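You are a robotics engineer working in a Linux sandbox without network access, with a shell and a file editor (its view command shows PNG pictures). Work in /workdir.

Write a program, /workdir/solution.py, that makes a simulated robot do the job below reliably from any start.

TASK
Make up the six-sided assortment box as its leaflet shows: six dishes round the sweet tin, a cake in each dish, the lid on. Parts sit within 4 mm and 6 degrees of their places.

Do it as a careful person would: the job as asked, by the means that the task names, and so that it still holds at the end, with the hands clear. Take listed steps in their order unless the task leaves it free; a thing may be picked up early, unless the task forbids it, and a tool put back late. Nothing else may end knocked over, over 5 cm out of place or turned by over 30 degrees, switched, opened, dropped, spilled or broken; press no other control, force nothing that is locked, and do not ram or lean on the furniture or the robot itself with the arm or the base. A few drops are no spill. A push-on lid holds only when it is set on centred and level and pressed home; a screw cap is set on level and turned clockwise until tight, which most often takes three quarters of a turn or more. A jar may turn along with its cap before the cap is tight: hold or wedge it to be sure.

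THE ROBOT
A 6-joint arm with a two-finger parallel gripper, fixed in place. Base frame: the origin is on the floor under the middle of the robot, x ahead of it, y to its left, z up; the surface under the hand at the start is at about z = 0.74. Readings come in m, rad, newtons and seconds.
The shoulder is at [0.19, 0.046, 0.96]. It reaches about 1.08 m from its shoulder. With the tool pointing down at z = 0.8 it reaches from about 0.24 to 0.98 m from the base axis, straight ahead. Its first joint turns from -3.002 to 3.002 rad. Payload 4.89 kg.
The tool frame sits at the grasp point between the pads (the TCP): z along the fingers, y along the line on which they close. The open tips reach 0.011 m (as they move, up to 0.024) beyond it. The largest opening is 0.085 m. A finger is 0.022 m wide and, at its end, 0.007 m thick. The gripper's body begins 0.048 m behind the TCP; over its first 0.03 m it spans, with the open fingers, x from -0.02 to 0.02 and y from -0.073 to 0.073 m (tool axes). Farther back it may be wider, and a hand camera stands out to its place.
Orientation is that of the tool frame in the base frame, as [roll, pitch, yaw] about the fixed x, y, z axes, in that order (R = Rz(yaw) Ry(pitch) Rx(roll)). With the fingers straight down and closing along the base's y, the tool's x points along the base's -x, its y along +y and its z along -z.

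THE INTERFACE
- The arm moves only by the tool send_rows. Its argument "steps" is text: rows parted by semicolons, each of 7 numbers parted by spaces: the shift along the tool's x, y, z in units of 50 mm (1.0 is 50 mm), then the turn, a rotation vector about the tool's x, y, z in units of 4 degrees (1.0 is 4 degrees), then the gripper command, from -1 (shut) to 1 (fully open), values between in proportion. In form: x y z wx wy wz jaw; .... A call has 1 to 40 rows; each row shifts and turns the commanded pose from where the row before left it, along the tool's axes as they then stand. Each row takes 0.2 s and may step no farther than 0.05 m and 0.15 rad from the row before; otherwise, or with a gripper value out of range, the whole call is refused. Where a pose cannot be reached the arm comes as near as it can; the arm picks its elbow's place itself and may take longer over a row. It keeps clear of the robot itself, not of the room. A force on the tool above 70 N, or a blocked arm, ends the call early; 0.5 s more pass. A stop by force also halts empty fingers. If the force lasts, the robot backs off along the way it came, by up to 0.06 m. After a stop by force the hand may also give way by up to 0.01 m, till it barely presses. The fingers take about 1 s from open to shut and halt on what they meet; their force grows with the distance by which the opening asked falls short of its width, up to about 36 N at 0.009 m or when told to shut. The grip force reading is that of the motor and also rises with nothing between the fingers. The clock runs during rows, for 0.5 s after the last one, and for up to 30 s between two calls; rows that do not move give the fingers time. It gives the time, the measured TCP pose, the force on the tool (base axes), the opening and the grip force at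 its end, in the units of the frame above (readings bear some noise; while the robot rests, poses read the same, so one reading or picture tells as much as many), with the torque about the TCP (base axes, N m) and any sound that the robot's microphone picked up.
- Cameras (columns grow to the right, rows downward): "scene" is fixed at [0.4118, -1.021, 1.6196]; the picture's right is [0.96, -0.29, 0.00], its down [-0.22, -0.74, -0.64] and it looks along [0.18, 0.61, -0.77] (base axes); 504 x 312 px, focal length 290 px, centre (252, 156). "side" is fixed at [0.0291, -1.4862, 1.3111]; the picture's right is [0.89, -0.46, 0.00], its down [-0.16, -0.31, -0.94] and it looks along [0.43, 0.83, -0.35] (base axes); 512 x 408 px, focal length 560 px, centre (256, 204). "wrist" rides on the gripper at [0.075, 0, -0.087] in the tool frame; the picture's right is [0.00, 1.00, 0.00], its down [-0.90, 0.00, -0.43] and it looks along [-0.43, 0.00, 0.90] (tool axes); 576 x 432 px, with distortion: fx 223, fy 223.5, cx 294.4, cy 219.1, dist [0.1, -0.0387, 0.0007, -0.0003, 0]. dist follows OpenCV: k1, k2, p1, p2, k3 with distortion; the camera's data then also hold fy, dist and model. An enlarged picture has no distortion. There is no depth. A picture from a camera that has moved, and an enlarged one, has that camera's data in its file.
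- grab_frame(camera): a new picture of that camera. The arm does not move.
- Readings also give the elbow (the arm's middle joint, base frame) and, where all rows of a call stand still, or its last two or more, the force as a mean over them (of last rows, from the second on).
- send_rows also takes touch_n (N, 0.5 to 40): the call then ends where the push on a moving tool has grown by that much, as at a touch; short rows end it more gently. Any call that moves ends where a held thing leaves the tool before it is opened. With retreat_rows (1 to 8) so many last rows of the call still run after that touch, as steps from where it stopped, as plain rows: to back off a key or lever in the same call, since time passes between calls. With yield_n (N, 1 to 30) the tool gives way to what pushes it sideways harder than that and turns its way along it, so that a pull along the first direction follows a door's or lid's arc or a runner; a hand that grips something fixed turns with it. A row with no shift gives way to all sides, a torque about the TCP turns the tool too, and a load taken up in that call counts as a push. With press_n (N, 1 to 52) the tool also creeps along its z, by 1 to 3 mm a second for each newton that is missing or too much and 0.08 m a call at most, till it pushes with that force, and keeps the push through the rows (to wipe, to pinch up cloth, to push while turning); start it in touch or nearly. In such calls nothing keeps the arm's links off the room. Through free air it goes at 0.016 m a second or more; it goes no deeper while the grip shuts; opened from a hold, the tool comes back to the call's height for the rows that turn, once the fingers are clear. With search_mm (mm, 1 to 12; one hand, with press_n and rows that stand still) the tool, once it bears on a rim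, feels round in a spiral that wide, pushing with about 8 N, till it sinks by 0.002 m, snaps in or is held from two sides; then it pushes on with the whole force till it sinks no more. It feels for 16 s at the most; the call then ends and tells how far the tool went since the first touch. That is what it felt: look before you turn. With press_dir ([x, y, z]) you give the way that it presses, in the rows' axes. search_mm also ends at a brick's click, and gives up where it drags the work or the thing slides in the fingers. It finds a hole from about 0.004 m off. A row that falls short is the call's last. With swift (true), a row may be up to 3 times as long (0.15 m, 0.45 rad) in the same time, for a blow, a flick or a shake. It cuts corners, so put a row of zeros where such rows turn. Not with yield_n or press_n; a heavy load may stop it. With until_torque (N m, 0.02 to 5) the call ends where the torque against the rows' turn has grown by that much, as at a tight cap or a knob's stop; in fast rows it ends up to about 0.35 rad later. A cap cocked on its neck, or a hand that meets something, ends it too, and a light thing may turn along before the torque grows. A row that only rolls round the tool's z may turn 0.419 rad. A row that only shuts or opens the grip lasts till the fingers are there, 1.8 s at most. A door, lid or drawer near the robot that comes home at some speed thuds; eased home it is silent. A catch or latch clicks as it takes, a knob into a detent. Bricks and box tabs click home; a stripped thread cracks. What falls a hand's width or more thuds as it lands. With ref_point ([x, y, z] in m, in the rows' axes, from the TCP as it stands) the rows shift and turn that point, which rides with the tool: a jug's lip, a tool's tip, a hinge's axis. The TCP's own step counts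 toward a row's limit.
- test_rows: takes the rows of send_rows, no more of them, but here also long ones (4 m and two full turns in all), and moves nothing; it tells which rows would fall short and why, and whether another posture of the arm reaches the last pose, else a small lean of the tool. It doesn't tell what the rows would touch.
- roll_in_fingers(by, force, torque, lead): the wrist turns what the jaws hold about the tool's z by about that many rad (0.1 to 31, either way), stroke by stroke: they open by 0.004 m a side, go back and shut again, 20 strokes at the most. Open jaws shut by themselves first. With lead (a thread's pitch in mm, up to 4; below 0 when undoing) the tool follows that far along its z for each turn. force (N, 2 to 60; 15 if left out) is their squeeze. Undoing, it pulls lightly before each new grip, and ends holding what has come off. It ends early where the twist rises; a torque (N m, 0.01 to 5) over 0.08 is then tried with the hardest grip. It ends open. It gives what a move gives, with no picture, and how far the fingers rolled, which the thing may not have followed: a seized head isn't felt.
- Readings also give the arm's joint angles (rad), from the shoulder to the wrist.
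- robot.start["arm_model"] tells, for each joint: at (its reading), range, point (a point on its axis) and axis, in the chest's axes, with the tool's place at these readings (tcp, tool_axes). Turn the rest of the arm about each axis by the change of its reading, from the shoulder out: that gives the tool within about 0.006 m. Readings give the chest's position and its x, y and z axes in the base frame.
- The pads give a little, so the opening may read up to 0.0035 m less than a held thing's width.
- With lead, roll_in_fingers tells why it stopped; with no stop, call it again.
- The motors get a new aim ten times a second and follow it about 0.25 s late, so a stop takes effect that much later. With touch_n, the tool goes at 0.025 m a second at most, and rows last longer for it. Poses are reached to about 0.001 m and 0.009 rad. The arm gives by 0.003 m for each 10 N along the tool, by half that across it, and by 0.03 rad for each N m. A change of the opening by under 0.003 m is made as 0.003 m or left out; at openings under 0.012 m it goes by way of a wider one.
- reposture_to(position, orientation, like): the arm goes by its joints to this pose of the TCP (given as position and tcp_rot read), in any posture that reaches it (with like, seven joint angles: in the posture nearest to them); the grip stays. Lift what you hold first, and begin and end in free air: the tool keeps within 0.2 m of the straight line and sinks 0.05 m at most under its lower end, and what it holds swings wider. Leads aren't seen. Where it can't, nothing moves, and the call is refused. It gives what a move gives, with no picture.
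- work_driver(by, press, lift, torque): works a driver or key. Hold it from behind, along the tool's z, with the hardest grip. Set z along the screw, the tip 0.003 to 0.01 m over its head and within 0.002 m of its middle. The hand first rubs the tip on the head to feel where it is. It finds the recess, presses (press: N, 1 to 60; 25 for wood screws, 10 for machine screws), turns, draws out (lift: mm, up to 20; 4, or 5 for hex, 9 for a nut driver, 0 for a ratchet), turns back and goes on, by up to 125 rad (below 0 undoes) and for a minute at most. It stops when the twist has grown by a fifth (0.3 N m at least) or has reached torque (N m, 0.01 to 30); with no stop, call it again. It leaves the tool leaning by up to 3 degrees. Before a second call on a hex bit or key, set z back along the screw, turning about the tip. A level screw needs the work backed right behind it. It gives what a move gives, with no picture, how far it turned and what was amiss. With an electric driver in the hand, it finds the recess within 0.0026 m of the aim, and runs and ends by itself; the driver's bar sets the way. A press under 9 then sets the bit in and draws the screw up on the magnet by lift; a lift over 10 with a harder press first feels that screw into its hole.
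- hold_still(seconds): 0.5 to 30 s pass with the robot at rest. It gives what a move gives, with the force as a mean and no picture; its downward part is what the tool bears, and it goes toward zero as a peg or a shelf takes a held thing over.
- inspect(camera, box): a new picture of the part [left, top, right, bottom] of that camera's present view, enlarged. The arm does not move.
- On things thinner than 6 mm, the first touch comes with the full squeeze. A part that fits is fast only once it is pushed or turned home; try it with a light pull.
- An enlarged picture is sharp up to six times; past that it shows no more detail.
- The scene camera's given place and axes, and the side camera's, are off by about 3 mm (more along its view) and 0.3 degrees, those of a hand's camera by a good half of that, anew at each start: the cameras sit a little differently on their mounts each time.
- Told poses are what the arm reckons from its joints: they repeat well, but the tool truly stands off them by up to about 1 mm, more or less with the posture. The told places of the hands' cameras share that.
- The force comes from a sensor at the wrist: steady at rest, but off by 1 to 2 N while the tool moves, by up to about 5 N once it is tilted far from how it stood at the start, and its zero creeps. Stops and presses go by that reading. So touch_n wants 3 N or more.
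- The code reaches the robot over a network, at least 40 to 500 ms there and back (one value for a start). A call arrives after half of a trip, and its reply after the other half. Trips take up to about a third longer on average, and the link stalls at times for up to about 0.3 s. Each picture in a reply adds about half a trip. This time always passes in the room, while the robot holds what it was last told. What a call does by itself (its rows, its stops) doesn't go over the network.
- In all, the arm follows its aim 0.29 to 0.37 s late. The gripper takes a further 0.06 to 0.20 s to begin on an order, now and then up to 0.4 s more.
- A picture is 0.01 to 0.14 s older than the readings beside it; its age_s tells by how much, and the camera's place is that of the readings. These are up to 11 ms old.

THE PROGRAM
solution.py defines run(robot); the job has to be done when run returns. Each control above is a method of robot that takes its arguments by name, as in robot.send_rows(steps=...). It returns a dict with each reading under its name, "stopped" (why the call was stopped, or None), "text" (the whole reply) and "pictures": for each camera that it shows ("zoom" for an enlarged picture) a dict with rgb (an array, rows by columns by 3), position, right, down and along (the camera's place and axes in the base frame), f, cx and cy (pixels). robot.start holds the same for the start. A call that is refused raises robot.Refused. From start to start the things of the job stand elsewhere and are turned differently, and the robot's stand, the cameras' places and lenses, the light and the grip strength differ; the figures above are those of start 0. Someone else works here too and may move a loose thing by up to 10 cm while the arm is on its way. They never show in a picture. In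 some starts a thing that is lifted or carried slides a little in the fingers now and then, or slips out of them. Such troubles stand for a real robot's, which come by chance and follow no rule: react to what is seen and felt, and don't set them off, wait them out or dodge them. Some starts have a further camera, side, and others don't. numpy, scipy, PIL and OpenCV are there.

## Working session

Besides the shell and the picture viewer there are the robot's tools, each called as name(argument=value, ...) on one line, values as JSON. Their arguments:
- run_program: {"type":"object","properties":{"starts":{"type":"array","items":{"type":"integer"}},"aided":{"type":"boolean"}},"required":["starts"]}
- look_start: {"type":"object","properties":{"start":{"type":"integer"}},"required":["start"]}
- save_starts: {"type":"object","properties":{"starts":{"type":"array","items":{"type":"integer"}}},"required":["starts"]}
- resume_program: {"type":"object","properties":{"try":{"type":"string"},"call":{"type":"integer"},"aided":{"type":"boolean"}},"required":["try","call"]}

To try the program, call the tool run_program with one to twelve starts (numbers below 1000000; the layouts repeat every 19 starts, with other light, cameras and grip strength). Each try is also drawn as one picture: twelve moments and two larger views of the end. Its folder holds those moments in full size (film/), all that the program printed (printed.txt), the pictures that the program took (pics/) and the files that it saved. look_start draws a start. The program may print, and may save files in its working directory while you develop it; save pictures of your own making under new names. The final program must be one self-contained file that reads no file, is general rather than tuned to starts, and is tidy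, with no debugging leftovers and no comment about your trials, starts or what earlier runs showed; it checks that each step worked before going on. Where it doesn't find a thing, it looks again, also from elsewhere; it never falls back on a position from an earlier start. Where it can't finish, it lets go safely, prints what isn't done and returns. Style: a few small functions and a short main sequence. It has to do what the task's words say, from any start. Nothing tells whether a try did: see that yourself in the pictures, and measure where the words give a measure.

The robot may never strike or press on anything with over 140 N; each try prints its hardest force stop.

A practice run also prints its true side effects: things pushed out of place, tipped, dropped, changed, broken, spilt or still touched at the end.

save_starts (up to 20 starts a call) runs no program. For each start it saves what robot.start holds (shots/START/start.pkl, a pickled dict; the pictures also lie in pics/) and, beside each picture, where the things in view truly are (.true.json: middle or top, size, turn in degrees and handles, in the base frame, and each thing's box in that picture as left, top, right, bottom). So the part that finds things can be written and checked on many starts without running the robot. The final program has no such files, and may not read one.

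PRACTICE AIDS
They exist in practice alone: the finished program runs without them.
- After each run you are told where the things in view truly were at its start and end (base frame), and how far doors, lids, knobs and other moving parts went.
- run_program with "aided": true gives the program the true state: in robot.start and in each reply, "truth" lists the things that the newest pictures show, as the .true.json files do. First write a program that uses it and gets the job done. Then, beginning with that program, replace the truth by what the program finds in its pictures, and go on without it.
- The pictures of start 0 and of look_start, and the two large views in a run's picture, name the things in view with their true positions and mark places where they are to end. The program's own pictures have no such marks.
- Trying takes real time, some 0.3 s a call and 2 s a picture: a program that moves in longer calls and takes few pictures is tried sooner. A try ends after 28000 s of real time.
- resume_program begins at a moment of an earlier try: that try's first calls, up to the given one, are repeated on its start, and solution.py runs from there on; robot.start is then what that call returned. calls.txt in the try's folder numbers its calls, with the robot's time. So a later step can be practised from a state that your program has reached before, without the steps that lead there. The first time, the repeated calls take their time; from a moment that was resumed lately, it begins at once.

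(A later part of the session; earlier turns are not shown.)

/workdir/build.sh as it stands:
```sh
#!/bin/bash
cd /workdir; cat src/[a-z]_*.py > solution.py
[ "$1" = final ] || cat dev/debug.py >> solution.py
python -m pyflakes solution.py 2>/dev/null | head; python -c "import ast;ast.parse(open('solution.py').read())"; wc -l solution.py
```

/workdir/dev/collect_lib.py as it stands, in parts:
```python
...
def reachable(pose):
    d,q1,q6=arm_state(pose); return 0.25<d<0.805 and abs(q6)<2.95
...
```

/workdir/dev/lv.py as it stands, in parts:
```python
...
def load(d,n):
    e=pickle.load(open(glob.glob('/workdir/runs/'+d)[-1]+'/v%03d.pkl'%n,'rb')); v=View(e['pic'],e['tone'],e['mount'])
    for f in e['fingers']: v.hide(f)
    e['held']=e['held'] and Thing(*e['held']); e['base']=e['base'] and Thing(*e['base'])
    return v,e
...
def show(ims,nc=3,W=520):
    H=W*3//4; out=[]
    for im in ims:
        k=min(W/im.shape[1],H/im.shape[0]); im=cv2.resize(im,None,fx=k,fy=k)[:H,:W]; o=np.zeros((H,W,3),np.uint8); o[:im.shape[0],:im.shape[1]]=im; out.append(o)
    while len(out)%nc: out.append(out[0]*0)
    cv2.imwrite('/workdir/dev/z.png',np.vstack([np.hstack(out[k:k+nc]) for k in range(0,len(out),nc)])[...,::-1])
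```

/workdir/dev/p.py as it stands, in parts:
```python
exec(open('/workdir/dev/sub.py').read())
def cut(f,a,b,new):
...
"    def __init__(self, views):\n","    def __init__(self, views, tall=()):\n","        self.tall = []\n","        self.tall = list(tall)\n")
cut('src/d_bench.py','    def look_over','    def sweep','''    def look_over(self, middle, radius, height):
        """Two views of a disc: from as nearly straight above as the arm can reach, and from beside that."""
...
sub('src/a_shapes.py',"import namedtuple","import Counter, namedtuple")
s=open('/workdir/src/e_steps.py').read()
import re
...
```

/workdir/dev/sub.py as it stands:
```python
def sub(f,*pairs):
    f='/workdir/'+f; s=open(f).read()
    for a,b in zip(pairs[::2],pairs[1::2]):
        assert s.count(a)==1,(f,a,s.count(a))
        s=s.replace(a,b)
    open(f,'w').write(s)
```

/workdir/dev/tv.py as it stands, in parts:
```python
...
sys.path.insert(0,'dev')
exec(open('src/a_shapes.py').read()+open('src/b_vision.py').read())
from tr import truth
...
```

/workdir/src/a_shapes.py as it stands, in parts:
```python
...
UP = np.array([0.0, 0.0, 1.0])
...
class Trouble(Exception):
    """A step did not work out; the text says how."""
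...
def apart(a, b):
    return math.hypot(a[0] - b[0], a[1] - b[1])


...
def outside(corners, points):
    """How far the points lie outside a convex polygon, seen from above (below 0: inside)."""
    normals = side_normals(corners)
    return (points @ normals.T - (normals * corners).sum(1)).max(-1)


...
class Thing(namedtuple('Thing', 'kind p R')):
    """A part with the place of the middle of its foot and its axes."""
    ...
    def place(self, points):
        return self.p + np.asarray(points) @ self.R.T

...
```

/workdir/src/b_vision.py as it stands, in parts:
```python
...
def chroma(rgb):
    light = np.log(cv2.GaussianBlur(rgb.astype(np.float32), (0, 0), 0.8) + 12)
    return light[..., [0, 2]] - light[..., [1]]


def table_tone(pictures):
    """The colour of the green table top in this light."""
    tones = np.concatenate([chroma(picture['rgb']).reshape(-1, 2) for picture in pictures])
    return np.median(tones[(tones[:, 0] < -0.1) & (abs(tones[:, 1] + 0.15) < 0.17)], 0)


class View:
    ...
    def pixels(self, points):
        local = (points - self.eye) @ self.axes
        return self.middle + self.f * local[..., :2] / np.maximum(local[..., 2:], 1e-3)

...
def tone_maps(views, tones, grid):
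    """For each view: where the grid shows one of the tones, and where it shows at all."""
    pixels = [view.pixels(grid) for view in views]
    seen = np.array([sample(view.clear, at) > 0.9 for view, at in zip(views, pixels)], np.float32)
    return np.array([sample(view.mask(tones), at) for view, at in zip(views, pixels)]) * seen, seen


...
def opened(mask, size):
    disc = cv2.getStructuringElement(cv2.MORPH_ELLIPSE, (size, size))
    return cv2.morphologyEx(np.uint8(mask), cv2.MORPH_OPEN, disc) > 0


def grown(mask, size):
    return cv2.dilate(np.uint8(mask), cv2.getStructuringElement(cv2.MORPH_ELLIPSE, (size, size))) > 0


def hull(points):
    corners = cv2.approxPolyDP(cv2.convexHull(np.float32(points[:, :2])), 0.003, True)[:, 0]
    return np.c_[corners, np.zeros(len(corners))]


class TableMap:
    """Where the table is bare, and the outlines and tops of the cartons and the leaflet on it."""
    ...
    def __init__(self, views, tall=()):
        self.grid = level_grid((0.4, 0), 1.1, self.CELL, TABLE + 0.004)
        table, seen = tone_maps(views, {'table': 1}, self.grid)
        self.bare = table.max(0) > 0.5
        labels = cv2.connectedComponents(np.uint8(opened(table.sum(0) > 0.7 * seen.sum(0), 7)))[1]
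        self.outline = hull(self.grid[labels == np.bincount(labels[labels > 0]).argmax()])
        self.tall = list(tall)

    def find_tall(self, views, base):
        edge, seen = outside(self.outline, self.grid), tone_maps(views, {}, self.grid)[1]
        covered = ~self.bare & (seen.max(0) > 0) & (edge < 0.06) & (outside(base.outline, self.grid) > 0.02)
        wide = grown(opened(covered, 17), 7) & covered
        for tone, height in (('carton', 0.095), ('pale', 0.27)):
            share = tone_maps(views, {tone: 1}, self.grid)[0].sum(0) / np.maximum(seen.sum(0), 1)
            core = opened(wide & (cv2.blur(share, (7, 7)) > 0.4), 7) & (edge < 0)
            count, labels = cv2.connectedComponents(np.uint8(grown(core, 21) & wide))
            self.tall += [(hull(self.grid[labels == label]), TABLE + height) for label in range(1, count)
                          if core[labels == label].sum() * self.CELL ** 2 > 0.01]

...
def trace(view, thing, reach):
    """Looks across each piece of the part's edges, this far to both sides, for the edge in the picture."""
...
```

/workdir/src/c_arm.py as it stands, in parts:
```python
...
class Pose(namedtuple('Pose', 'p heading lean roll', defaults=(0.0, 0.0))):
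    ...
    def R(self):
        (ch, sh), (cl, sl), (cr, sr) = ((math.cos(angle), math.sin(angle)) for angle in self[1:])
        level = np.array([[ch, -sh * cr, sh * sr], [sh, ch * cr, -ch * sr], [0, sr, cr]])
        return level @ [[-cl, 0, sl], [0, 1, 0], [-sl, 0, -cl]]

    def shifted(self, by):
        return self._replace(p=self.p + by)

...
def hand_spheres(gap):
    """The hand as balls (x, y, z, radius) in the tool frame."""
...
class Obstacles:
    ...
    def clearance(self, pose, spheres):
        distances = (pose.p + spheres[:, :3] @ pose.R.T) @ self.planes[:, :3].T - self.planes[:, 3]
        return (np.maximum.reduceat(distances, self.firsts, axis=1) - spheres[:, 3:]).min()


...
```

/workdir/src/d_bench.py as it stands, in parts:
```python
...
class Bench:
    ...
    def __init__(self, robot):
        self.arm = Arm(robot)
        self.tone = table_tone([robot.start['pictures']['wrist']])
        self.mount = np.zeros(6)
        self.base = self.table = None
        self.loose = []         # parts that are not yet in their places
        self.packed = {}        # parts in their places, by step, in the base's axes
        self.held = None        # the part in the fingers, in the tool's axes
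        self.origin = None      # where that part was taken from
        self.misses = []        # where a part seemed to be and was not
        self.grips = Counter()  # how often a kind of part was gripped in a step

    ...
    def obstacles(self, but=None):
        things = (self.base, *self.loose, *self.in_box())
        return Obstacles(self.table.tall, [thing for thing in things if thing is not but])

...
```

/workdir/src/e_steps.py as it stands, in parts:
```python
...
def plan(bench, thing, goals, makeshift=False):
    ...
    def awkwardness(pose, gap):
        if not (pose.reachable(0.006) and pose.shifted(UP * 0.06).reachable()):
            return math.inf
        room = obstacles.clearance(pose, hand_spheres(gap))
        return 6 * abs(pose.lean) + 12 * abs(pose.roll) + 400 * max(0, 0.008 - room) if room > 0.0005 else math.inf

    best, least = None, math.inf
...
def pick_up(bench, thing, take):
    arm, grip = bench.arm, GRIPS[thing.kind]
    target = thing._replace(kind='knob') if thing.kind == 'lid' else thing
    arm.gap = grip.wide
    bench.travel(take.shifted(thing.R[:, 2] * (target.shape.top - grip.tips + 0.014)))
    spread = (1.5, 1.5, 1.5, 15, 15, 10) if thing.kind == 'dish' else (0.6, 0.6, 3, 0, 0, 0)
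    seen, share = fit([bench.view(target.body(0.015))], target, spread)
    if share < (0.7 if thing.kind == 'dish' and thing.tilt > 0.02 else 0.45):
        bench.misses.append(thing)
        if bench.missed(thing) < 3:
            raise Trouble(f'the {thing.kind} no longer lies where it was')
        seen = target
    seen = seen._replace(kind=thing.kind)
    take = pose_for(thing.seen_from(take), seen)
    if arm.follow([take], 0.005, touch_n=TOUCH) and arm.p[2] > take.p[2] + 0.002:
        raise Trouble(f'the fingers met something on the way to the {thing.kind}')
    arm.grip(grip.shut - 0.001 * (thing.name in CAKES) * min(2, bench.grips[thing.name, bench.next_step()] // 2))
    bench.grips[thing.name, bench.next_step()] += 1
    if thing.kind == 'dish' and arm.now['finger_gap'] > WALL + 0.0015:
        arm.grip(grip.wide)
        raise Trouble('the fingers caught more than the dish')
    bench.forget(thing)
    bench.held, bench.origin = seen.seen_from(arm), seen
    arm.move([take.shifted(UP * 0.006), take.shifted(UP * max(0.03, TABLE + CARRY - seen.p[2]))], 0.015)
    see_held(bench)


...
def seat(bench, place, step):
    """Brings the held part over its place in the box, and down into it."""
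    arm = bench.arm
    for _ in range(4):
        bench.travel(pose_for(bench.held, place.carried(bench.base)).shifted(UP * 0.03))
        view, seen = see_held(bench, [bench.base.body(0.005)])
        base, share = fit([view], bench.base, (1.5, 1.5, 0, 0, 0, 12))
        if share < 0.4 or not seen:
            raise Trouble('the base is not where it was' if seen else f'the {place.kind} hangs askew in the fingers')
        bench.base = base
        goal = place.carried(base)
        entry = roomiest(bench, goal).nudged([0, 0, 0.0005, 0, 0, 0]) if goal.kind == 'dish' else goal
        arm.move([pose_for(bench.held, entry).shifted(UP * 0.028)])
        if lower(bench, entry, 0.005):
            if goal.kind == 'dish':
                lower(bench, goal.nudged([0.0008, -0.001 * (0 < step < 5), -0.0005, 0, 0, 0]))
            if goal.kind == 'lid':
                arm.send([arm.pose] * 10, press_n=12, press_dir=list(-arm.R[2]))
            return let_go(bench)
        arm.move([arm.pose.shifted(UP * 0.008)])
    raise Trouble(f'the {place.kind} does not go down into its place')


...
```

View /workdir/dev/z.png

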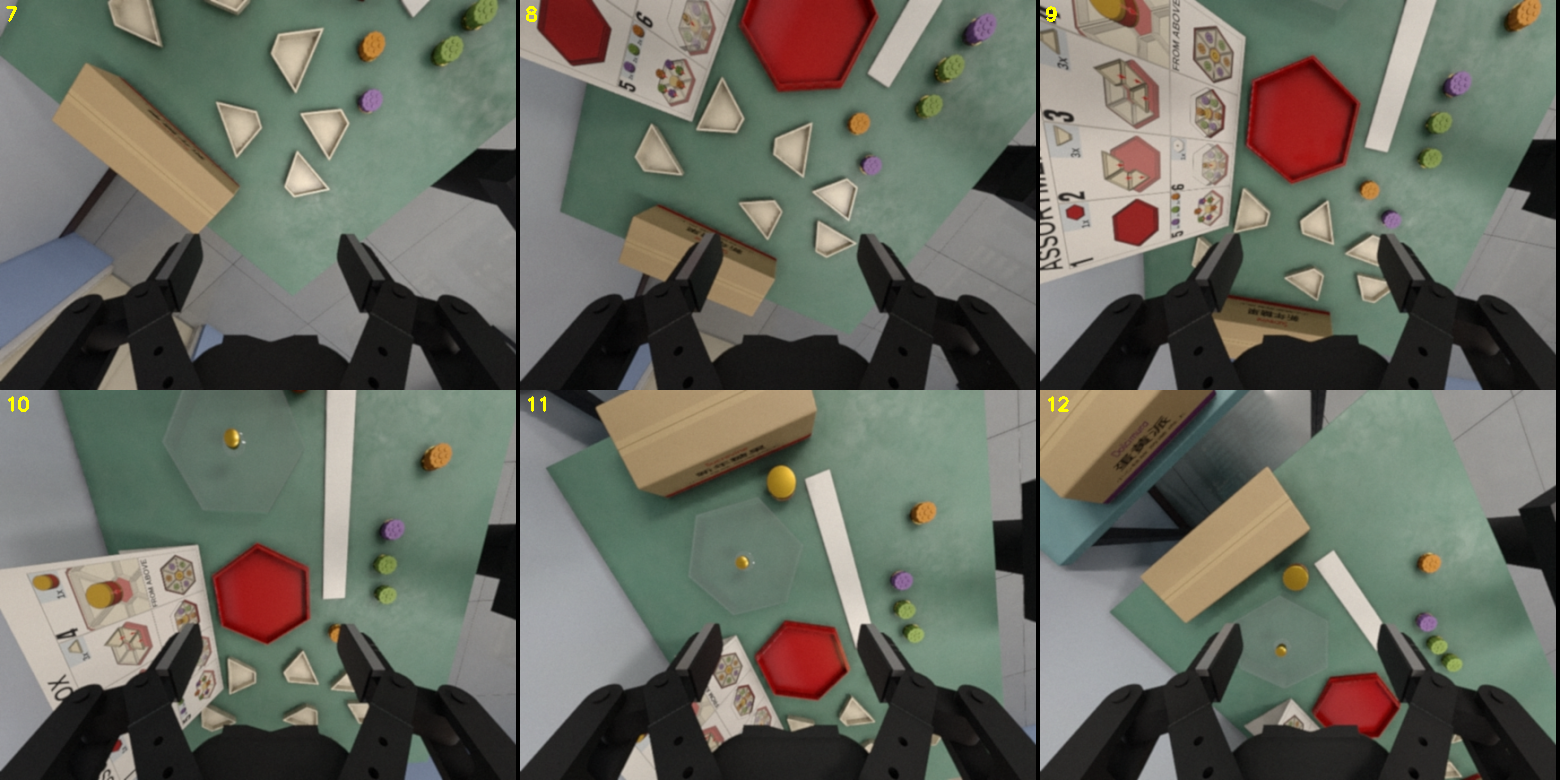

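```bash
cd /workdir && cat > /tmp/t.py <<'EOF'
exec(open('/workdir/dev/lv.py').read())
vs=[load('033_start29',n) for n in range(7,13)]; views=[v for v,e in vs]; base=vs[0][1]['base']
self=TableMap(views)
edge, seen = outside(self.outline, self.grid), tone_maps(views, {}, self.grid)[1]
covered = ~self.bare & (seen.max(0) > 0) & (edge < 0.06) & (outside(base.outline, self.grid) > 0.02)
wide = grown(opened(covered, 17), 7) & covered
sh=[tone_maps(views, {t: 1}, self.grid)[0].sum(0) / np.maximum(seen.sum(0), 1) for t in ('carton','pale','veiled gold')]
g=lambda m: np.uint8(np.dstack([m]*3)*255) if np.ndim(m)==2 else np.uint8(np.dstack(m)*255)
pal=np.uint8([[0,120,0],[255,255,255],[128,128,128],[200,160,100],[255,0,0],[255,128,0],[100,255,0],[160,0,255],[255,255,0],[0,0,255]])
show([g([covered,wide,edge<0]),g(sh),pal[views[5].tone]],3,520)
for v in views:
    for p in ([0.74,-0.52,0.83],[0.74,0.62,0.83]):
        px=v.pixels(np.array(p)); 
        if 0<px[0]<v.rgb.shape[1] and 0<px[1]<v.rgb.shape[0]: print(p,np.round(v.chroma[int(px[1])-5:int(px[1])+5,int(px[0])-5:int(px[0])+5].mean((0,1))*100), v.rgb[int(px[1]),int(px[0])])
print(vs[0][1]['tone']*100, table_tone([e['pic'] for v,e in vs])*100)
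EOF
python /tmp/t.py; grep -h -m1 " tall " runs/0*/log.txt | sed 's/.*tall/tall/' | awk '{print gsub(/0.835/,""), gsub(/1.01\)/,"")}' | sort | uniq -c;  grep -m1 " tall " runs/0*/log.txt | sed 's/log.*tall/ tall/' | awk '{s=$0} gsub(/0.835/,"")!=2 {print s}'
```

```text
[0.74, 0.62, 0.83] [ 35. -15.] [175. 149. 108.]
[0.74, 0.62, 0.83] [19.  8.] [22. 24. 22.]
[0.74, 0.62, 0.83] [22.  8.] [27. 26. 25.]
[0.74, -0.52, 0.83] [ 34. -14.] [170. 145. 106.]
[0.74, -0.52, 0.83] [ 33. -14.] [182. 156. 116.]
[-19.7 -13.1] [-17.8 -12.8]
      3 1 1
     46 2 1
      2 3 1
runs/008_start4/ tall [([0.82, -0.92], 0.835), ([0.88, -0.68], 0.835), ([0.83, 0.59], 0.835), ([1.07, -0.07], 1.01)]
runs/009_start4/ tall [([0.82, -0.93], 0.835), ([0.86, -0.68], 0.835), ([0.82, 0.59], 0.835), ([1.07, -0.06], 1.01)]
runs/023_start29/ tall [([0.75, 0.66], 0.835), ([0.99, 0.19], 1.01)]
runs/032_start29/ tall [([0.76, 0.67], 0.835), ([1.0, 0.21], 1.01)]
runs/033_start29/ tall [([0.75, 0.66], 0.835), ([0.99, 0.19], 1.01)]
```

View /workdir/dev/z.png

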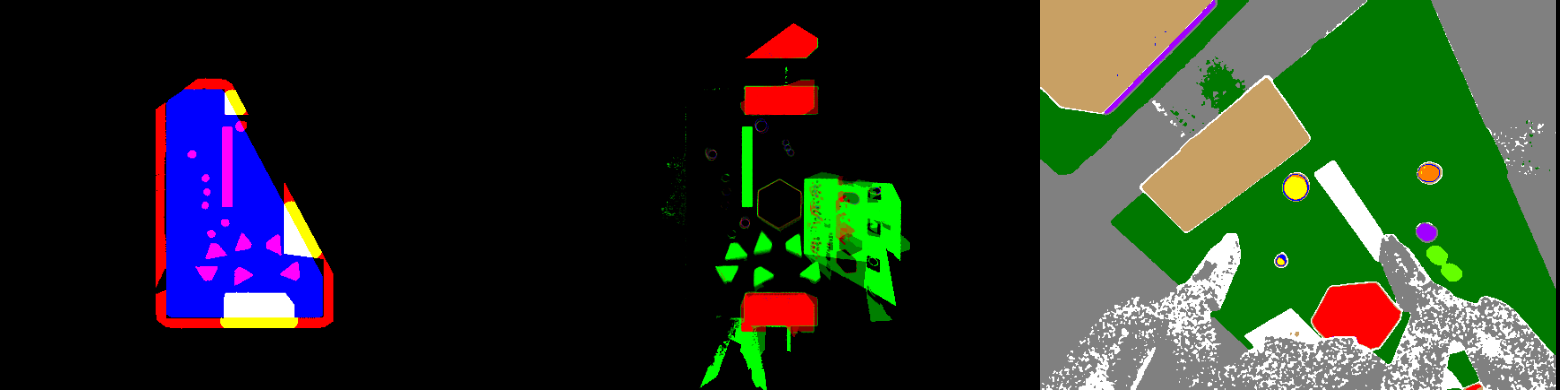

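```bash
cd /workdir && cat > /tmp/e.py <<'EOF'
exec(open('dev/sub.py').read())
sub('src/b_vision.py',
'''        labels = cv2.connectedComponents(np.uint8(opened(table.sum(0) > 0.7 * seen.sum(0), 7)))[1]
        self.outline = hull(self.grid[labels == np.bincount(labels[labels > 0]).argmax()])
''','''        patches = opened(table.sum(0) > 0.7 * seen.sum(0), 9)
        labels = cv2.connectedComponents(np.uint8(grown(patches, 15)))[1]
        self.outline = hull(self.grid[patches & (labels == np.bincount(labels[patches]).argmax())])
''')
EOF
python /tmp/e.py
cat > dev/tm.py <<'EOF'
exec(open('/workdir/dev/lv.py').read())
import os
ims=[]
for d in sorted(glob.glob('/workdir/runs/'+sys.argv[1])):
    d=os.path.basename(d); run=[]; k=0
    for f in sorted(glob.glob(f'/workdir/runs/{d}/v*.pkl')):
        n=int(f[-7:-4]); e=pickle.load(open(f,'rb'))
        run=run+[n] if e['who']=='sweep' else []
        if len(run)==6 and e['base']:
            views=[load(d,m)[0] for m in run]; t=TableMap(views); t.find_tall(views,Thing(*e['base'])); k+=1
            box=lambda o: '%.0f..%.0f/%.0f..%.0f'%tuple(100*np.array([o[:,0].min(),o[:,0].max(),o[:,1].min(),o[:,1].max()]))
            print(d[4:],n,box(t.outline),'%.2f'%cv2.contourArea(np.float32(t.outline[:,:2])),'|',' '.join(box(o) for o,h in t.tall))
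            if k==1:
                im=np.uint8(np.dstack([t.bare*90]*3)); P=lambda o: np.int32((o[:,:2]-t.grid[0,0,:2])/t.CELL)
                cv2.polylines(im,[P(t.outline)],True,(0,255,0)); cv2.polylines(im,[P(o) for o,h in t.tall],True,(255,80,80)); ims.append(np.ascontiguousarray(np.rot90(im[20:420,130:430])))
            if k==3: break
show(ims,5,312)
EOF
python dev/tm.py '033*'
```

```text
start22 12 29..117/-65..64 1.14 | 62..105/-69..-50 60..103/50..69 97..122/-21..23
start22 79 29..118/-65..64 1.15 | 62..105/-69..-50 60..103/50..69 97..123/-21..23
start22 98 29..117/-65..64 1.14 | 62..105/-69..-50 60..103/50..69 97..122/-21..23
start28 12 34..122/-86..44 1.12 | 67..112/-89..-70 64..109/31..49 102..127/-46..1
start28 79 34..122/-86..44 1.12 | 67..112/-89..-70 64..109/31..49 102..127/-46..1
start28 98 34..122/-86..44 1.12 | 67..112/-89..-70 64..109/31..49 102..127/-46..1
start29 12 23..112/-60..69 1.14 | 56..99/-65..-46 55..98/55..74 90..117/-9..38
start29 74 23..112/-60..69 1.14 | 56..98/-65..-46 55..98/56..74 90..117/-9..38
start29 128 23..112/-60..69 1.14 | 56..98/-64..-46 55..98/56..74 90..117/-9..38
start35 12 23..112/-95..34 1.14 | 56..102/-100..-80 51..96/20..39 92..117/-56..-9
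start35 59 23..112/-95..34 1.14 | 56..102/-100..-81 51..96/20..39 92..117/-56..-9
start35 83 23..112/-95..34 1.14 | 56..102/-100..-81 51..96/20..39 92..117/-56..-9
```

```bash
cd /workdir && cat > /tmp/e.py <<'EOF'
exec(open('dev/sub.py').read())
sub('src/b_vision.py',
'''            count, labels = cv2.connectedComponents(np.uint8(grown(core, 21) & wide))
''','''            count, labels = cv2.connectedComponents(np.uint8(grown(grown(core, 21) & wide, 3)))
''')
sub('src/d_bench.py',
'''        self.grips = Counter() ''','''        self.blocked = []       # poses that the hand could not get down to
        self.grips = Counter() ''')
sub('src/e_steps.py',
'''        if not (pose.reachable(0.006) and pose.shifted(UP * 0.06).reachable()):
            return math.inf
        room = obstacles.clearance(pose, hand_spheres(gap))
        return 6 * abs(pose.lean) + 12 * abs(pose.roll) + 400 * max(0, 0.008 - room) if room > 0.0005 else math.inf
''','''        reachable = pose.reachable(0.006) and pose.shifted(UP * 0.06).reachable()
        if not reachable or (room := obstacles.clearance(pose, hand_spheres(gap))) < 0.0005:
            return math.inf
        blocks = sum(apart(pose.p, other.p) < 0.01 and np.trace(pose.R.T @ other.R) > 2.8 for other in bench.blocked)
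        return 6 * abs(pose.lean) + 12 * abs(pose.roll) + 400 * max(0, 0.008 - room) + 3 * blocks
''',
'''take.p[2] + 0.002:
''','''take.p[2] + 0.002:
        bench.blocked.append(take)
''',
'''    raise Trouble(f'the {place.kind} does not go down into its place')
''','''    bench.blocked.append(arm.pose)
    raise Trouble(f'the {place.kind} does not go down into its place')
''')
EOF
python /tmp/e.py; awk 'length>120 {print FILENAME":"FNR": "length}' src/*.py; ./build.sh; find runs/032* -maxdepth 1 \( -name 'v[0-9][0-9][0-9].pkl' -o -name 'd[0-9][0-9][0-9].jpg' \) -delete
```

```text
1483 solution.py
```

run_program(starts=[25,29,30,31,32,33,34,36,23,24], aided=true)

```text
start 25: the program ran to its end; ended at 853 s after 452 calls; force stops 0; side effects: none; picture: runs/034_start25/film.png
truly, at the start (base frame, m): assortment box base middle [0.768, -0.329, 0.752], turned -87.0 degrees; wedge dish middle [0.455, -0.205, 0.749], turned -179.0 degrees; wedge dish middle [0.614, 0.078, 0.749], turned 96.0 degrees; wedge dish middle [0.708, -0.085, 0.749], turned -172.0 degrees; wedge dish middle [0.74, 0.049, 0.749], turned -87.0 degrees; wedge dish middle [0.398, -0.074, 0.749], turned -82.0 degrees; wedge dish middle [1.017, -0.003, 0.749], turned -103.0 degrees; lotus cake middle [0.587, -0.364, 0.761], turned -98.0 degrees; mung bean cake middle [0.54, -0.463, 0.759], turned 75.0 degrees; taro cake middle [0.491, -0.318, 0.755], turned -124.0 degrees; lotus cake middle [0.483, -0.75, 0.755], turned 176.0 degrees; mung bean cake middle [0.479, -0.393, 0.755], turned -71.0 degrees; taro cake middle [0.451, -0.647, 0.755], turned 104.0 degrees; round sweet tin middle [0.71, -0.749, 0.762], turned -56.0 degrees; assortment box lid middle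 [0.78, -0.585, 0.778], turned -60.0 degrees; flat sweet carton middle [0.74, 0.27, 0.785], turned 0.0 degrees
truly, at the end (base frame, m): assortment box base middle [0.77, -0.328, 0.752], turned -88.0 degrees; wedge dish middle [0.734, -0.268, 0.754], turned 32.0 degrees; wedge dish middle [0.736, -0.389, 0.754], turned 152.0 degrees; wedge dish middle [0.84, -0.327, 0.754], turned -88.0 degrees; wedge dish middle [0.803, -0.266, 0.754], turned -28.0 degrees; wedge dish middle [0.7, -0.331, 0.754], turned 92.0 degrees; wedge dish middle [0.806, -0.387, 0.754], turned -148.0 degrees; lotus cake middle [0.845, -0.326, 0.764], turned -88.0 degrees; mung bean cake middle [0.805, -0.263, 0.764], turned 92.0 degrees; taro cake middle [0.73, -0.265, 0.764], turned -148.0 degrees; lotus cake middle [0.694, -0.33, 0.764], turned 151.0 degrees; mung bean cake middle [0.735, -0.395, 0.764], turned -88.0 degrees; taro cake middle [0.81, -0.392, 0.764], turned 91.0 degrees; round sweet tin middle [0.77, -0.327, 0.767], turned -54.0 degrees; assortment box lid middle [0.769, -0.328, 0.79], turned -28.0 degrees; assortment box leaflet middle [1.014, -0.3, 0.873], turned -90.0 degrees
Part 9: the move was stopped: stopped in row 4: the held thing left the tool; the commanded pose is now the measured one.
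Part 9: the move was stopped: stopped in row 4: the held thing left the tool; the commanded pose is now the measured one.
Part 9: the move was stopped: stopped in row 3: the held thing left the tool; the commanded pose is now the measured one.
Part 9: the move was stopped: stopped in row 5: the held thing left the tool; the commanded pose is now the measured one.
t 851 views 152 packed 14
err d1.4/0 d0.2/0 d1.3/0 d0.6/0 d1.4/0 d1.2/0 t1.0/0 l0.6/0 m1.2/0 t0.7/0 l1.2/1 m0.8/0 t0.5/1 l1.0/0

start 29: the program ran to its end; ended at 820 s after 429 calls; force stops 0; side effects: none; picture: runs/034_start29/film.png
truly, at the start (base frame, m): assortment box base middle [0.763, 0.049, 0.752], turned -89.0 degrees; wedge dish middle [0.518, 0.314, 0.749], turned -10.0 degrees; wedge dish middle [0.474, 0.44, 0.749], turned 177.0 degrees; wedge dish middle [0.678, 0.276, 0.749], turned 111.0 degrees; wedge dish middle [0.658, 0.445, 0.749], turned -28.0 degrees; wedge dish middle [0.838, 0.282, 0.749], turned -95.0 degrees; wedge dish middle [0.946, 0.442, 0.749], turned 142.0 degrees; lotus cake middle [0.573, 0.159, 0.755], turned 121.0 degrees; mung bean cake middle [0.469, -0.017, 0.755], turned -169.0 degrees; taro cake middle [0.497, 0.22, 0.755], turned -123.0 degrees; lotus cake middle [0.389, -0.231, 0.755], turned -159.0 degrees; mung bean cake middle [0.459, 0.058, 0.755], turned 48.0 degrees; taro cake middle [0.462, -0.096, 0.755], turned 140.0 degrees; round sweet tin middle [0.661, -0.388, 0.762], turned -104.0 degrees; assortment box lid middle [0.792, -0.269, 0.778], turned -65.0 degrees
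truly, at the end (base frame, m): assortment box base middle [0.764, 0.048, 0.752], turned -89.0 degrees; wedge dish middle [0.729, 0.108, 0.754], turned 31.0 degrees; wedge dish middle [0.73, -0.013, 0.754], turned 151.0 degrees; wedge dish middle [0.834, 0.049, 0.754], turned -89.0 degrees; wedge dish middle [0.694, 0.047, 0.754], turned 91.0 degrees; wedge dish middle [0.798, 0.109, 0.754], turned -29.0 degrees; wedge dish middle [0.799, -0.012, 0.754], turned -149.0 degrees; lotus cake middle [0.84, 0.049, 0.764], turned 91.0 degrees; mung bean cake middle [0.727, -0.019, 0.764], turned -148.0 degrees; taro cake middle [0.726, 0.113, 0.764], turned -90.0 degrees; lotus cake middle [0.69, 0.047, 0.764], turned -150.0 degrees; mung bean cake middle [0.802, 0.114, 0.764], turned 31.0 degrees; taro cake middle [0.8, -0.015, 0.764], turned 151.0 degrees; round sweet tin middle [0.764, 0.048, 0.767], turned -104.0 degrees; assortment box lid middle [0.764, 0.047, 0.79], turned -89.0 degrees; cake board middle [0.582, -0.16, 0.743], turned -90.0 degrees
Part 1: the move was stopped: stopped in row 5: the held thing left the tool; the commanded pose is now the measured one.
t 819 views 140 packed 14
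err d0.2/0 d0.2/0 d1.1/0 d0.2/0 d0.2/0 d1.1/0 t0.0/0 l1.1/0 m1.7/0 t0.9/1 l1.0/1 m1.5/1 t2.9/0 l1.0/0

start 30: the program ran to its end; ended at 707 s after 408 calls; force stops 0; side effects: none; picture: runs/034_start30/film.png
truly, at the start (base frame, m): assortment box base middle [0.767, -0.408, 0.752], turned -85.0 degrees; wedge dish middle [0.569, -0.175, 0.749], turned -171.0 degrees; wedge dish middle [0.595, -0.018, 0.749], turned 97.0 degrees; wedge dish middle [0.72, -0.17, 0.749], turned 84.0 degrees; wedge dish middle [0.736, 0.0, 0.749], turned -100.0 degrees; wedge dish middle [0.825, -0.171, 0.749], turned -83.0 degrees; wedge dish middle [0.98, -0.042, 0.749], turned 165.0 degrees; lotus cake middle [0.489, -0.479, 0.755], turned 57.0 degrees; mung bean cake middle [0.479, -0.402, 0.755], turned 89.0 degrees; taro cake middle [0.591, -0.3, 0.755], turned 35.0 degrees; lotus cake middle [0.395, -0.604, 0.755], turned -60.0 degrees; mung bean cake middle [0.471, -0.336, 0.755], turned 80.0 degrees; taro cake middle [0.556, -0.599, 0.761], turned 39.0 degrees; round sweet tin middle [0.698, -0.699, 0.762], turned -114.0 degrees; assortment box lid middle [0.78, -0.685, 0.778], turned -60.0 degrees; cake board middle [0.582, -0.61, 0.743], turned -90.0 degrees
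truly, at the end (base frame, m): assortment box base middle [0.769, -0.408, 0.752], turned -85.0 degrees; wedge dish middle [0.73, -0.35, 0.754], turned 35.0 degrees; wedge dish middle [0.7, -0.414, 0.754], turned 95.0 degrees; wedge dish middle [0.798, -0.345, 0.754], turned -25.0 degrees; wedge dish middle [0.739, -0.47, 0.754], turned 155.0 degrees; wedge dish middle [0.839, -0.402, 0.754], turned -85.0 degrees; wedge dish middle [0.81, -0.465, 0.754], turned -145.0 degrees; lotus cake middle [0.844, -0.402, 0.764], turned 95.0 degrees; mung bean cake middle [0.8, -0.341, 0.764], turned 96.0 degrees; taro cake middle [0.726, -0.347, 0.764], turned 36.0 degrees; lotus cake middle [0.696, -0.416, 0.764], turned -25.0 degrees; mung bean cake middle [0.738, -0.477, 0.764], turned 94.0 degrees; taro cake middle [0.812, -0.47, 0.764], turned 35.0 degrees; round sweet tin middle [0.769, -0.408, 0.767], turned -109.0 degrees; assortment box lid middle [0.769, -0.409, 0.79], turned -85.0 degrees; cake board middle [0.582, -0.61, 0.743], turned -90.0 degrees
Part 3: the move was stopped: stopped in row 5: the held thing left the tool; the commanded pose is now the measured one.
t 706 views 134 packed 14
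err d0.3/0 d0.7/0 d1.3/0 d0.7/0 d1.5/0 d0.9/0 t0.0/0 l0.6/0 m1.2/1 t0.4/1 l2.3/0 m1.2/1 t0.6/0 l1.0/0

start 31: the program ran to its end; ended at 772 s after 469 calls; force stops 0; side effects: none; picture: runs/034_start31/film.png
truly, at the start (base frame, m): assortment box base middle [0.759, 0.036, 0.752], turned -87.0 degrees; wedge dish middle [0.508, 0.334, 0.749], turned -1.0 degrees; wedge dish middle [0.521, 0.485, 0.749], turned 172.0 degrees; wedge dish middle [0.952, 0.389, 0.749], turned 52.0 degrees; wedge dish middle [0.656, 0.349, 0.749], turned -102.0 degrees; wedge dish middle [0.779, 0.27, 0.749], turned -92.0 degrees; wedge dish middle [0.795, 0.448, 0.749], turned 110.0 degrees; lotus cake middle [0.509, -0.3, 0.755], turned -145.0 degrees; mung bean cake middle [0.486, -0.207, 0.755], turned 97.0 degrees; taro cake middle [0.571, -0.117, 0.761], turned -173.0 degrees; lotus cake middle [0.464, -0.021, 0.755], turned 25.0 degrees; mung bean cake middle [0.584, 0.178, 0.755], turned -72.0 degrees; taro cake middle [0.399, -0.331, 0.755], turned 131.0 degrees; round sweet tin middle [0.765, -0.302, 0.762], turned -121.0 degrees; assortment box lid middle [0.78, -0.235, 0.778], turned -60.0 degrees
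truly, at the end (base frame, m): assortment box base middle [0.76, 0.036, 0.752], turned -87.0 degrees; wedge dish middle [0.723, 0.095, 0.754], turned 32.0 degrees; wedge dish middle [0.691, 0.034, 0.754], turned 92.0 degrees; wedge dish middle [0.798, -0.022, 0.754], turned -147.0 degrees; wedge dish middle [0.793, 0.098, 0.754], turned -27.0 degrees; wedge dish middle [0.829, 0.039, 0.754], turned -87.0 degrees; wedge dish middle [0.727, -0.026, 0.754], turned 153.0 degrees; lotus cake middle [0.685, 0.032, 0.764], turned -149.0 degrees; mung bean cake middle [0.726, -0.03, 0.764], turned 94.0 degrees; taro cake middle [0.718, 0.099, 0.764], turned -148.0 degrees; lotus cake middle [0.835, 0.04, 0.764], turned 32.0 degrees; mung bean cake middle [0.794, 0.103, 0.764], turned -88.0 degrees; taro cake middle [0.801, -0.027, 0.764], turned 153.0 degrees; round sweet tin middle [0.76, 0.036, 0.767], turned -118.0 degrees; assortment box lid middle [0.76, 0.036, 0.79], turned -87.0 degrees; cake board middle [0.582, -0.16, 0.743], turned -90.0 degrees
Part 6: the move was stopped: stopped in row 10: the held thing left the tool; the commanded pose is now the measured one.
t 771 views 160 packed 14
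err d1.1/0 d1.3/0 d1.2/1 d1.9/1 d1.3/0 d0.7/0 t0.0/0 l0.1/1 m0.2/1 t1.2/1 l0.1/2 m0.8/1 t0.2/0 l0.0/0

start 32: the program ran to its end; ended at 756 s after 462 calls; force stops 0; side effects: none; picture: runs/034_start32/film.png
truly, at the start (base frame, m): assortment box base middle [0.775, 0.099, 0.752], turned -88.0 degrees; wedge dish middle [0.548, 0.327, 0.749], turned -170.0 degrees; wedge dish middle [0.591, 0.472, 0.749], turned -63.0 degrees; wedge dish middle [0.723, 0.319, 0.749], turned 86.0 degrees; wedge dish middle [0.711, 0.492, 0.749], turned -88.0 degrees; wedge dish middle [0.827, 0.327, 0.749], turned -91.0 degrees; wedge dish middle [0.852, 0.502, 0.749], turned 55.0 degrees; lotus cake middle [0.57, 0.206, 0.755], turned -12.0 degrees; mung bean cake middle [0.454, -0.001, 0.755], turned 130.0 degrees; taro cake middle [0.592, 0.1, 0.761], turned 117.0 degrees; lotus cake middle [0.446, -0.119, 0.755], turned -24.0 degrees; mung bean cake middle [0.56, -0.147, 0.761], turned 148.0 degrees; taro cake middle [0.408, -0.267, 0.755], turned 129.0 degrees; round sweet tin middle [0.749, -0.34, 0.762], turned -72.0 degrees; assortment box lid middle [0.78, -0.185, 0.778], turned -60.0 degrees; cake board middle [0.582, -0.11, 0.743], turned -90.0 degrees
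truly, at the end (base frame, m): assortment box base middle [0.771, 0.102, 0.752], turned -89.0 degrees; wedge dish middle [0.806, 0.163, 0.754], turned -29.0 degrees; wedge dish middle [0.703, 0.103, 0.754], turned 91.0 degrees; wedge dish middle [0.841, 0.105, 0.754], turned -89.0 degrees; wedge dish middle [0.736, 0.163, 0.754], turned 31.0 degrees; wedge dish middle [0.807, 0.043, 0.754], turned -149.0 degrees; wedge dish middle [0.737, 0.044, 0.754], turned 151.0 degrees; lotus cake middle [0.847, 0.105, 0.764], turned -29.0 degrees; mung bean cake middle [0.807, 0.169, 0.764], turned 151.0 degrees; taro cake middle [0.732, 0.167, 0.764], turned 151.0 degrees; lotus cake middle [0.697, 0.103, 0.764], turned -30.0 degrees; mung bean cake middle [0.735, 0.037, 0.764], turned 149.0 degrees; taro cake middle [0.81, 0.039, 0.764], turned 151.0 degrees; round sweet tin middle [0.77, 0.103, 0.767], turned -71.0 degrees; assortment box lid middle [0.771, 0.103, 0.79], turned -89.0 degrees; cake board middle [0.582, -0.11, 0.743], turned -90.0 degrees
Part 2: the dish no longer lies where it was.
t 756 views 154 packed 14
err d1.8/0 d1.1/0 d1.5/0 d3.0/0 d3.2/0 d1.0/0 t1.4/0 l2.0/0 m1.4/0 t0.8/0 l2.5/1 m0.7/2 t1.3/0 l1.0/0

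start 33: the program ran to its end; ended at 703 s after 393 calls; force stops 0; side effects: none; picture: runs/034_start33/film.png
truly, at the start (base frame, m): assortment box base middle [0.756, -0.033, 0.752], turned -90.0 degrees; wedge dish middle [0.611, 0.193, 0.749], turned -94.0 degrees; wedge dish middle [0.464, 0.33, 0.749], turned 137.0 degrees; wedge dish middle [0.928, 0.365, 0.749], turned -74.0 degrees; wedge dish middle [0.715, 0.362, 0.749], turned 87.0 degrees; wedge dish middle [0.769, 0.223, 0.749], turned -160.0 degrees; wedge dish middle [0.819, 0.38, 0.749], turned 93.0 degrees; lotus cake middle [0.502, -0.049, 0.755], turned 112.0 degrees; mung bean cake middle [0.434, -0.216, 0.755], turned 84.0 degrees; taro cake middle [0.491, 0.051, 0.755], turned -73.0 degrees; lotus cake middle [0.49, -0.129, 0.755], turned 84.0 degrees; mung bean cake middle [0.476, -0.357, 0.755], turned -124.0 degrees; taro cake middle [0.472, -0.504, 0.755], turned -46.0 degrees; round sweet tin middle [0.781, -0.314, 0.762], turned -106.0 degrees; assortment box lid middle [0.78, -0.285, 0.778], turned -60.0 degrees; cake board middle [0.582, -0.21, 0.743], turned -90.0 degrees
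truly, at the end (base frame, m): assortment box base middle [0.756, -0.033, 0.752], turned -90.0 degrees; wedge dish middle [0.792, 0.027, 0.754], turned -30.0 degrees; wedge dish middle [0.686, -0.032, 0.754], turned 90.0 degrees; wedge dish middle [0.791, -0.094, 0.754], turned -150.0 degrees; wedge dish middle [0.721, 0.027, 0.754], turned 30.0 degrees; wedge dish middle [0.826, -0.034, 0.754], turned -90.0 degrees; wedge dish middle [0.72, -0.094, 0.754], turned 150.0 degrees; lotus cake middle [0.832, -0.033, 0.764], turned 90.0 degrees; mung bean cake middle [0.794, 0.033, 0.764], turned 90.0 degrees; taro cake middle [0.719, 0.031, 0.764], turned -91.0 degrees; lotus cake middle [0.681, -0.034, 0.764], turned 91.0 degrees; mung bean cake middle [0.718, -0.099, 0.764], turned -90.0 degrees; taro cake middle [0.794, -0.098, 0.764], turned -30.0 degrees; round sweet tin middle [0.756, -0.033, 0.767], turned -106.0 degrees; assortment box lid middle [0.756, -0.033, 0.79], turned -89.0 degrees; cake board middle [0.582, -0.21, 0.743], turned -90.0 degrees
t 702 views 131 packed 14
err d1.0/0 d1.2/0 d0.6/0 d1.0/0 d1.1/0 d0.4/0 t0.0/0 l1.0/0 m1.2/0 t1.1/1 l1.0/1 m1.2/0 t0.5/0 l0.0/1

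start 34: the program ran to its end; ended at 633 s after 415 calls; force stops 0; side effects: none; picture: runs/034_start34/film.png
truly, at the start (base frame, m): assortment box base middle [0.815, 0.027, 0.752], turned -88.0 degrees; wedge dish middle [0.592, 0.255, 0.749], turned -154.0 degrees; wedge dish middle [0.542, 0.405, 0.749], turned 139.0 degrees; wedge dish middle [0.731, 0.261, 0.749], turned 91.0 degrees; wedge dish middle [0.757, 0.468, 0.749], turned -89.0 degrees; wedge dish middle [0.869, 0.287, 0.749], turned -85.0 degrees; wedge dish middle [1.0, 0.394, 0.749], turned -102.0 degrees; lotus cake middle [0.469, -0.099, 0.755], turned 51.0 degrees; mung bean cake middle [0.632, -0.274, 0.761], turned -90.0 degrees; taro cake middle [0.504, -0.017, 0.755], turned -131.0 degrees; lotus cake middle [0.63, 0.075, 0.759], turned -80.0 degrees; mung bean cake middle [0.539, 0.103, 0.755], turned 104.0 degrees; taro cake middle [0.478, -0.313, 0.755], turned -158.0 degrees; round sweet tin middle [0.442, -0.202, 0.762], turned -83.0 degrees; assortment box lid middle [0.83, -0.235, 0.778], turned -60.0 degrees
truly, at the end (base frame, m): assortment box base middle [0.817, 0.027, 0.752], turned -89.0 degrees; wedge dish middle [0.851, 0.087, 0.754], turned -28.0 degrees; wedge dish middle [0.781, 0.087, 0.754], turned 31.0 degrees; wedge dish middle [0.887, 0.028, 0.754], turned -89.0 degrees; wedge dish middle [0.782, -0.033, 0.754], turned 152.0 degrees; wedge dish middle [0.747, 0.026, 0.754], turned 91.0 degrees; wedge dish middle [0.854, -0.033, 0.754], turned -149.0 degrees; lotus cake middle [0.742, 0.025, 0.764], turned 30.0 degrees; mung bean cake middle [0.78, -0.038, 0.764], turned -89.0 degrees; taro cake middle [0.778, 0.091, 0.764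], turned -89.0 degrees; lotus cake middle [0.893, 0.029, 0.764], turned -92.0 degrees; mung bean cake middle [0.853, 0.093, 0.764], turned 91.0 degrees; taro cake middle [0.855, -0.037, 0.764], turned -150.0 degrees; round sweet tin middle [0.816, 0.027, 0.767], turned -85.0 degrees; assortment box lid middle [0.817, 0.027, 0.79], turned -89.0 degrees; cake board middle [0.632, -0.16, 0.743], turned -90.0 degrees
Part 4: the move was stopped: stopped in row 6: the held thing left the tool; the commanded pose is now the measured one.
Part 4: the move was stopped: stopped in row 5: the held thing left the tool; the commanded pose is now the measured one.
t 632 views 134 packed 14
err d0.2/0 d1.2/1 d0.1/0 d0.2/0 d1.6/1 d0.9/0 t1.0/0 l1.2/3 m0.5/0 t0.5/0 l0.7/1 m0.9/0 t0.7/1 l0.0/0

start 36: the program ran to its end; ended at 673 s after 429 calls; force stops 0; side effects: none; picture: runs/034_start36/film.png
truly, at the start (base frame, m): assortment box base middle [0.757, -0.12, 0.752], turned -94.0 degrees; wedge dish middle [0.545, 0.137, 0.749], turned -10.0 degrees; wedge dish middle [0.465, 0.288, 0.749], turned 133.0 degrees; wedge dish middle [0.697, 0.147, 0.749], turned 104.0 degrees; wedge dish middle [0.687, 0.32, 0.749], turned -180.0 degrees; wedge dish middle [0.843, 0.132, 0.749], turned -93.0 degrees; wedge dish middle [0.881, 0.294, 0.749], turned -155.0 degrees; lotus cake middle [0.575, -0.088, 0.761], turned 95.0 degrees; mung bean cake middle [0.509, -0.175, 0.755], turned -8.0 degrees; taro cake middle [0.582, 0.041, 0.755], turned 44.0 degrees; lotus cake middle [0.462, -0.245, 0.755], turned 152.0 degrees; mung bean cake middle [0.449, -0.012, 0.755], turned 153.0 degrees; taro cake middle [0.49, -0.355, 0.755], turned 36.0 degrees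; round sweet tin middle [0.493, -0.564, 0.762], turned 31.0 degrees; assortment box lid middle [0.78, -0.385, 0.778], turned -60.0 degrees; cake board middle [0.582, -0.31, 0.743], turned -90.0 degrees
truly, at the end (base frame, m): assortment box base middle [0.757, -0.12, 0.752], turned -94.0 degrees; wedge dish middle [0.727, -0.056, 0.754], turned 26.0 degrees; wedge dish middle [0.717, -0.177, 0.754], turned 146.0 degrees; wedge dish middle [0.797, -0.062, 0.754], turned -34.0 degrees; wedge dish middle [0.688, -0.114, 0.754], turned 86.0 degrees; wedge dish middle [0.827, -0.126, 0.754], turned -94.0 degrees; wedge dish middle [0.787, -0.183, 0.754], turned -154.0 degrees; lotus cake middle [0.832, -0.125, 0.764], turned 85.0 degrees; mung bean cake middle [0.8, -0.058, 0.764], turned 26.0 degrees; taro cake middle [0.725, -0.051, 0.764], turned 25.0 degrees; lotus cake middle [0.683, -0.114, 0.764], turned 146.0 degrees; mung bean cake middle [0.715, -0.182, 0.764], turned 145.0 degrees; taro cake middle [0.789, -0.186, 0.764], turned 25.0 degrees; round sweet tin middle [0.758, -0.119, 0.767], turned 26.0 degrees; assortment box lid middle [0.757, -0.12, 0.79], turned -34.0 degrees; cake board middle [0.582, -0.31, 0.743], turned -90.0 degrees
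solution.py:305: RuntimeWarning: overflow encountered in square
  near = np.exp(-(cv2.distanceTransform(np.uint8(~ridges), cv2.DIST_L2, 3) * cell / 0.004) ** 2)
Part 13: the taro no longer lies where it was.
t 672 views 148 packed 14
err d1.1/0 d0.9/0 d1.3/0 d1.4/0 d1.3/0 d0.7/0 t1.4/0 l0.3/1 m1.1/0 t1.8/1 l1.1/0 m0.2/1 t1.7/1 l0.0/0

start 23: the program ran to its end; ended at 1004 s after 521 calls; force stops 0; side effects: none; picture: runs/034_start23/film.png
truly, at the start (base frame, m): assortment box base middle [0.819, -0.053, 0.752], turned -88.0 degrees; wedge dish middle [0.61, 0.175, 0.749], turned -116.0 degrees; wedge dish middle [0.648, 0.328, 0.749], turned 89.0 degrees; wedge dish middle [0.784, 0.189, 0.749], turned -92.0 degrees; wedge dish middle [0.766, 0.346, 0.749], turned 111.0 degrees; wedge dish middle [0.901, 0.181, 0.749], turned 101.0 degrees; wedge dish middle [0.915, 0.336, 0.749], turned -3.0 degrees; lotus cake middle [0.588, -0.317, 0.758], turned 86.0 degrees; mung bean cake middle [0.592, -0.377, 0.759], turned -90.0 degrees; taro cake middle [0.607, -0.173, 0.761], turned -2.0 degrees; lotus cake middle [0.54, -0.203, 0.755], turned 115.0 degrees; mung bean cake middle [0.544, 0.034, 0.755], turned -130.0 degrees; taro cake middle [0.479, -0.37, 0.755], turned 155.0 degrees; round sweet tin middle [0.85, -0.383, 0.762], turned -81.0 degrees; assortment box lid middle [0.83, -0.335, 0.778], turned -60.0 degrees; cake board middle [0.632, -0.26, 0.743], turned -90.0 degrees
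truly, at the end (base frame, m): assortment box base middle [0.819, -0.051, 0.752], turned -88.0 degrees; wedge dish middle [0.853, 0.01, 0.754], turned -28.0 degrees; wedge dish middle [0.749, -0.053, 0.754], turned 92.0 degrees; wedge dish middle [0.889, -0.05, 0.754], turned -88.0 degrees; wedge dish middle [0.783, 0.009, 0.754], turned 32.0 degrees; wedge dish middle [0.785, -0.112, 0.754], turned 152.0 degrees; wedge dish middle [0.856, -0.111, 0.754], turned -148.0 degrees; lotus cake middle [0.745, -0.053, 0.764], turned 91.0 degrees; mung bean cake middle [0.783, -0.116, 0.764], turned -85.0 degrees; taro cake middle [0.781, 0.013, 0.764], turned -27.0 degrees; lotus cake middle [0.894, -0.049, 0.764], turned 92.0 degrees; mung bean cake middle [0.855, 0.015, 0.764], turned -149.0 degrees; taro cake middle [0.859, -0.116, 0.764], turned 152.0 degrees; round sweet tin middle [0.82, -0.051, 0.767], turned -79.0 degrees; assortment box lid middle [0.819, -0.052, 0.79], turned -89.0 degrees; cake board middle [0.633, -0.26, 0.743], turned -90.0 degrees
Part 5: the move was stopped: stopped in row 5: the held thing left the tool; the commanded pose is now the measured one.
Part 6: the dish no longer lies where it was.
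Part 12: the move was stopped: stopped in row 5: the held thing left the tool; the commanded pose is now the measured one.
Part 12: the mung is not in the fingers.
t 1002 views 181 packed 14
err d1.4/0 d1.4/0 d1.3/0 d0.4/0 d1.4/0 d0.6/0 t1.0/0 l0.6/0 m0.8/1 t1.8/1 l1.1/1 m1.5/3 t1.4/0 l1.0/1

start 24: the program ran to its end; ended at 980 s after 616 calls; force stops 0; side effects: none; picture: runs/034_start24/film.png
truly, at the start (base frame, m): assortment box base middle [0.752, 0.093, 0.752], turned -88.0 degrees; wedge dish middle [0.472, 0.282, 0.749], turned -90.0 degrees; wedge dish middle [0.559, 0.481, 0.749], turned 30.0 degrees; wedge dish middle [0.691, 0.318, 0.749], turned 107.0 degrees; wedge dish middle [0.718, 0.502, 0.749], turned -77.0 degrees; wedge dish middle [0.827, 0.339, 0.749], turned 74.0 degrees; wedge dish middle [0.987, 0.433, 0.749], turned -136.0 degrees; lotus cake middle [0.504, 0.112, 0.755], turned 172.0 degrees; mung bean cake middle [0.582, -0.224, 0.761], turned -90.0 degrees; taro cake middle [0.496, -0.077, 0.755], turned -126.0 degrees; lotus cake middle [0.504, -0.17, 0.755], turned -111.0 degrees; mung bean cake middle [0.494, 0.001, 0.755], turned -49.0 degrees; taro cake middle [0.504, -0.258, 0.755], turned 114.0 degrees; round sweet tin middle [0.428, -0.216, 0.762], turned 95.0 degrees; assortment box lid middle [0.78, -0.185, 0.778], turned -60.0 degrees; cake board middle [0.582, -0.11, 0.743], turned -90.0 degrees
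truly, at the end (base frame, m): assortment box base middle [0.751, 0.093, 0.752], turned -88.0 degrees; wedge dish middle [0.785, 0.154, 0.754], turned -28.0 degrees; wedge dish middle [0.715, 0.153, 0.754], turned 32.0 degrees; wedge dish middle [0.821, 0.096, 0.754], turned -88.0 degrees; wedge dish middle [0.682, 0.093, 0.754], turned 92.0 degrees; wedge dish middle [0.789, 0.034, 0.754], turned -148.0 degrees; wedge dish middle [0.717, 0.032, 0.754], turned 152.0 degrees; lotus cake middle [0.827, 0.095, 0.764], turned 92.0 degrees; mung bean cake middle [0.717, 0.026, 0.764], turned -89.0 degrees; taro cake middle [0.712, 0.158, 0.764], turned -149.0 degrees; lotus cake middle [0.676, 0.09, 0.764], turned 152.0 degrees; mung bean cake middle [0.787, 0.161, 0.764], turned -29.0 degrees; taro cake middle [0.79, 0.029, 0.764], turned 91.0 degrees; round sweet tin middle [0.751, 0.093, 0.767], turned 96.0 degrees; assortment box lid middle [0.751, 0.094, 0.79], turned -88.0 degrees; cake board middle [0.582, -0.11, 0.743], turned -90.0 degrees
Part 2: the move was stopped: stopped in row 12: the held thing left the tool; the commanded pose is now the measured one.
Part 2: the dish no longer lies where it was.
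Part 8: the move was stopped: stopped in row 12: the held thing left the tool; the commanded pose is now the measured one.
Part 11: the lotus is not in the fingers.
Part 11: the lotus is not in the fingers.
t 980 views 218 packed 14
err d0.6/0 d1.4/0 d1.3/0 d2.6/0 d1.4/0 d1.0/0 t0.0/0 l1.2/0 m1.9/1 t1.6/1 l0.4/0 m1.4/1 t0.8/1 l1.0/0
```

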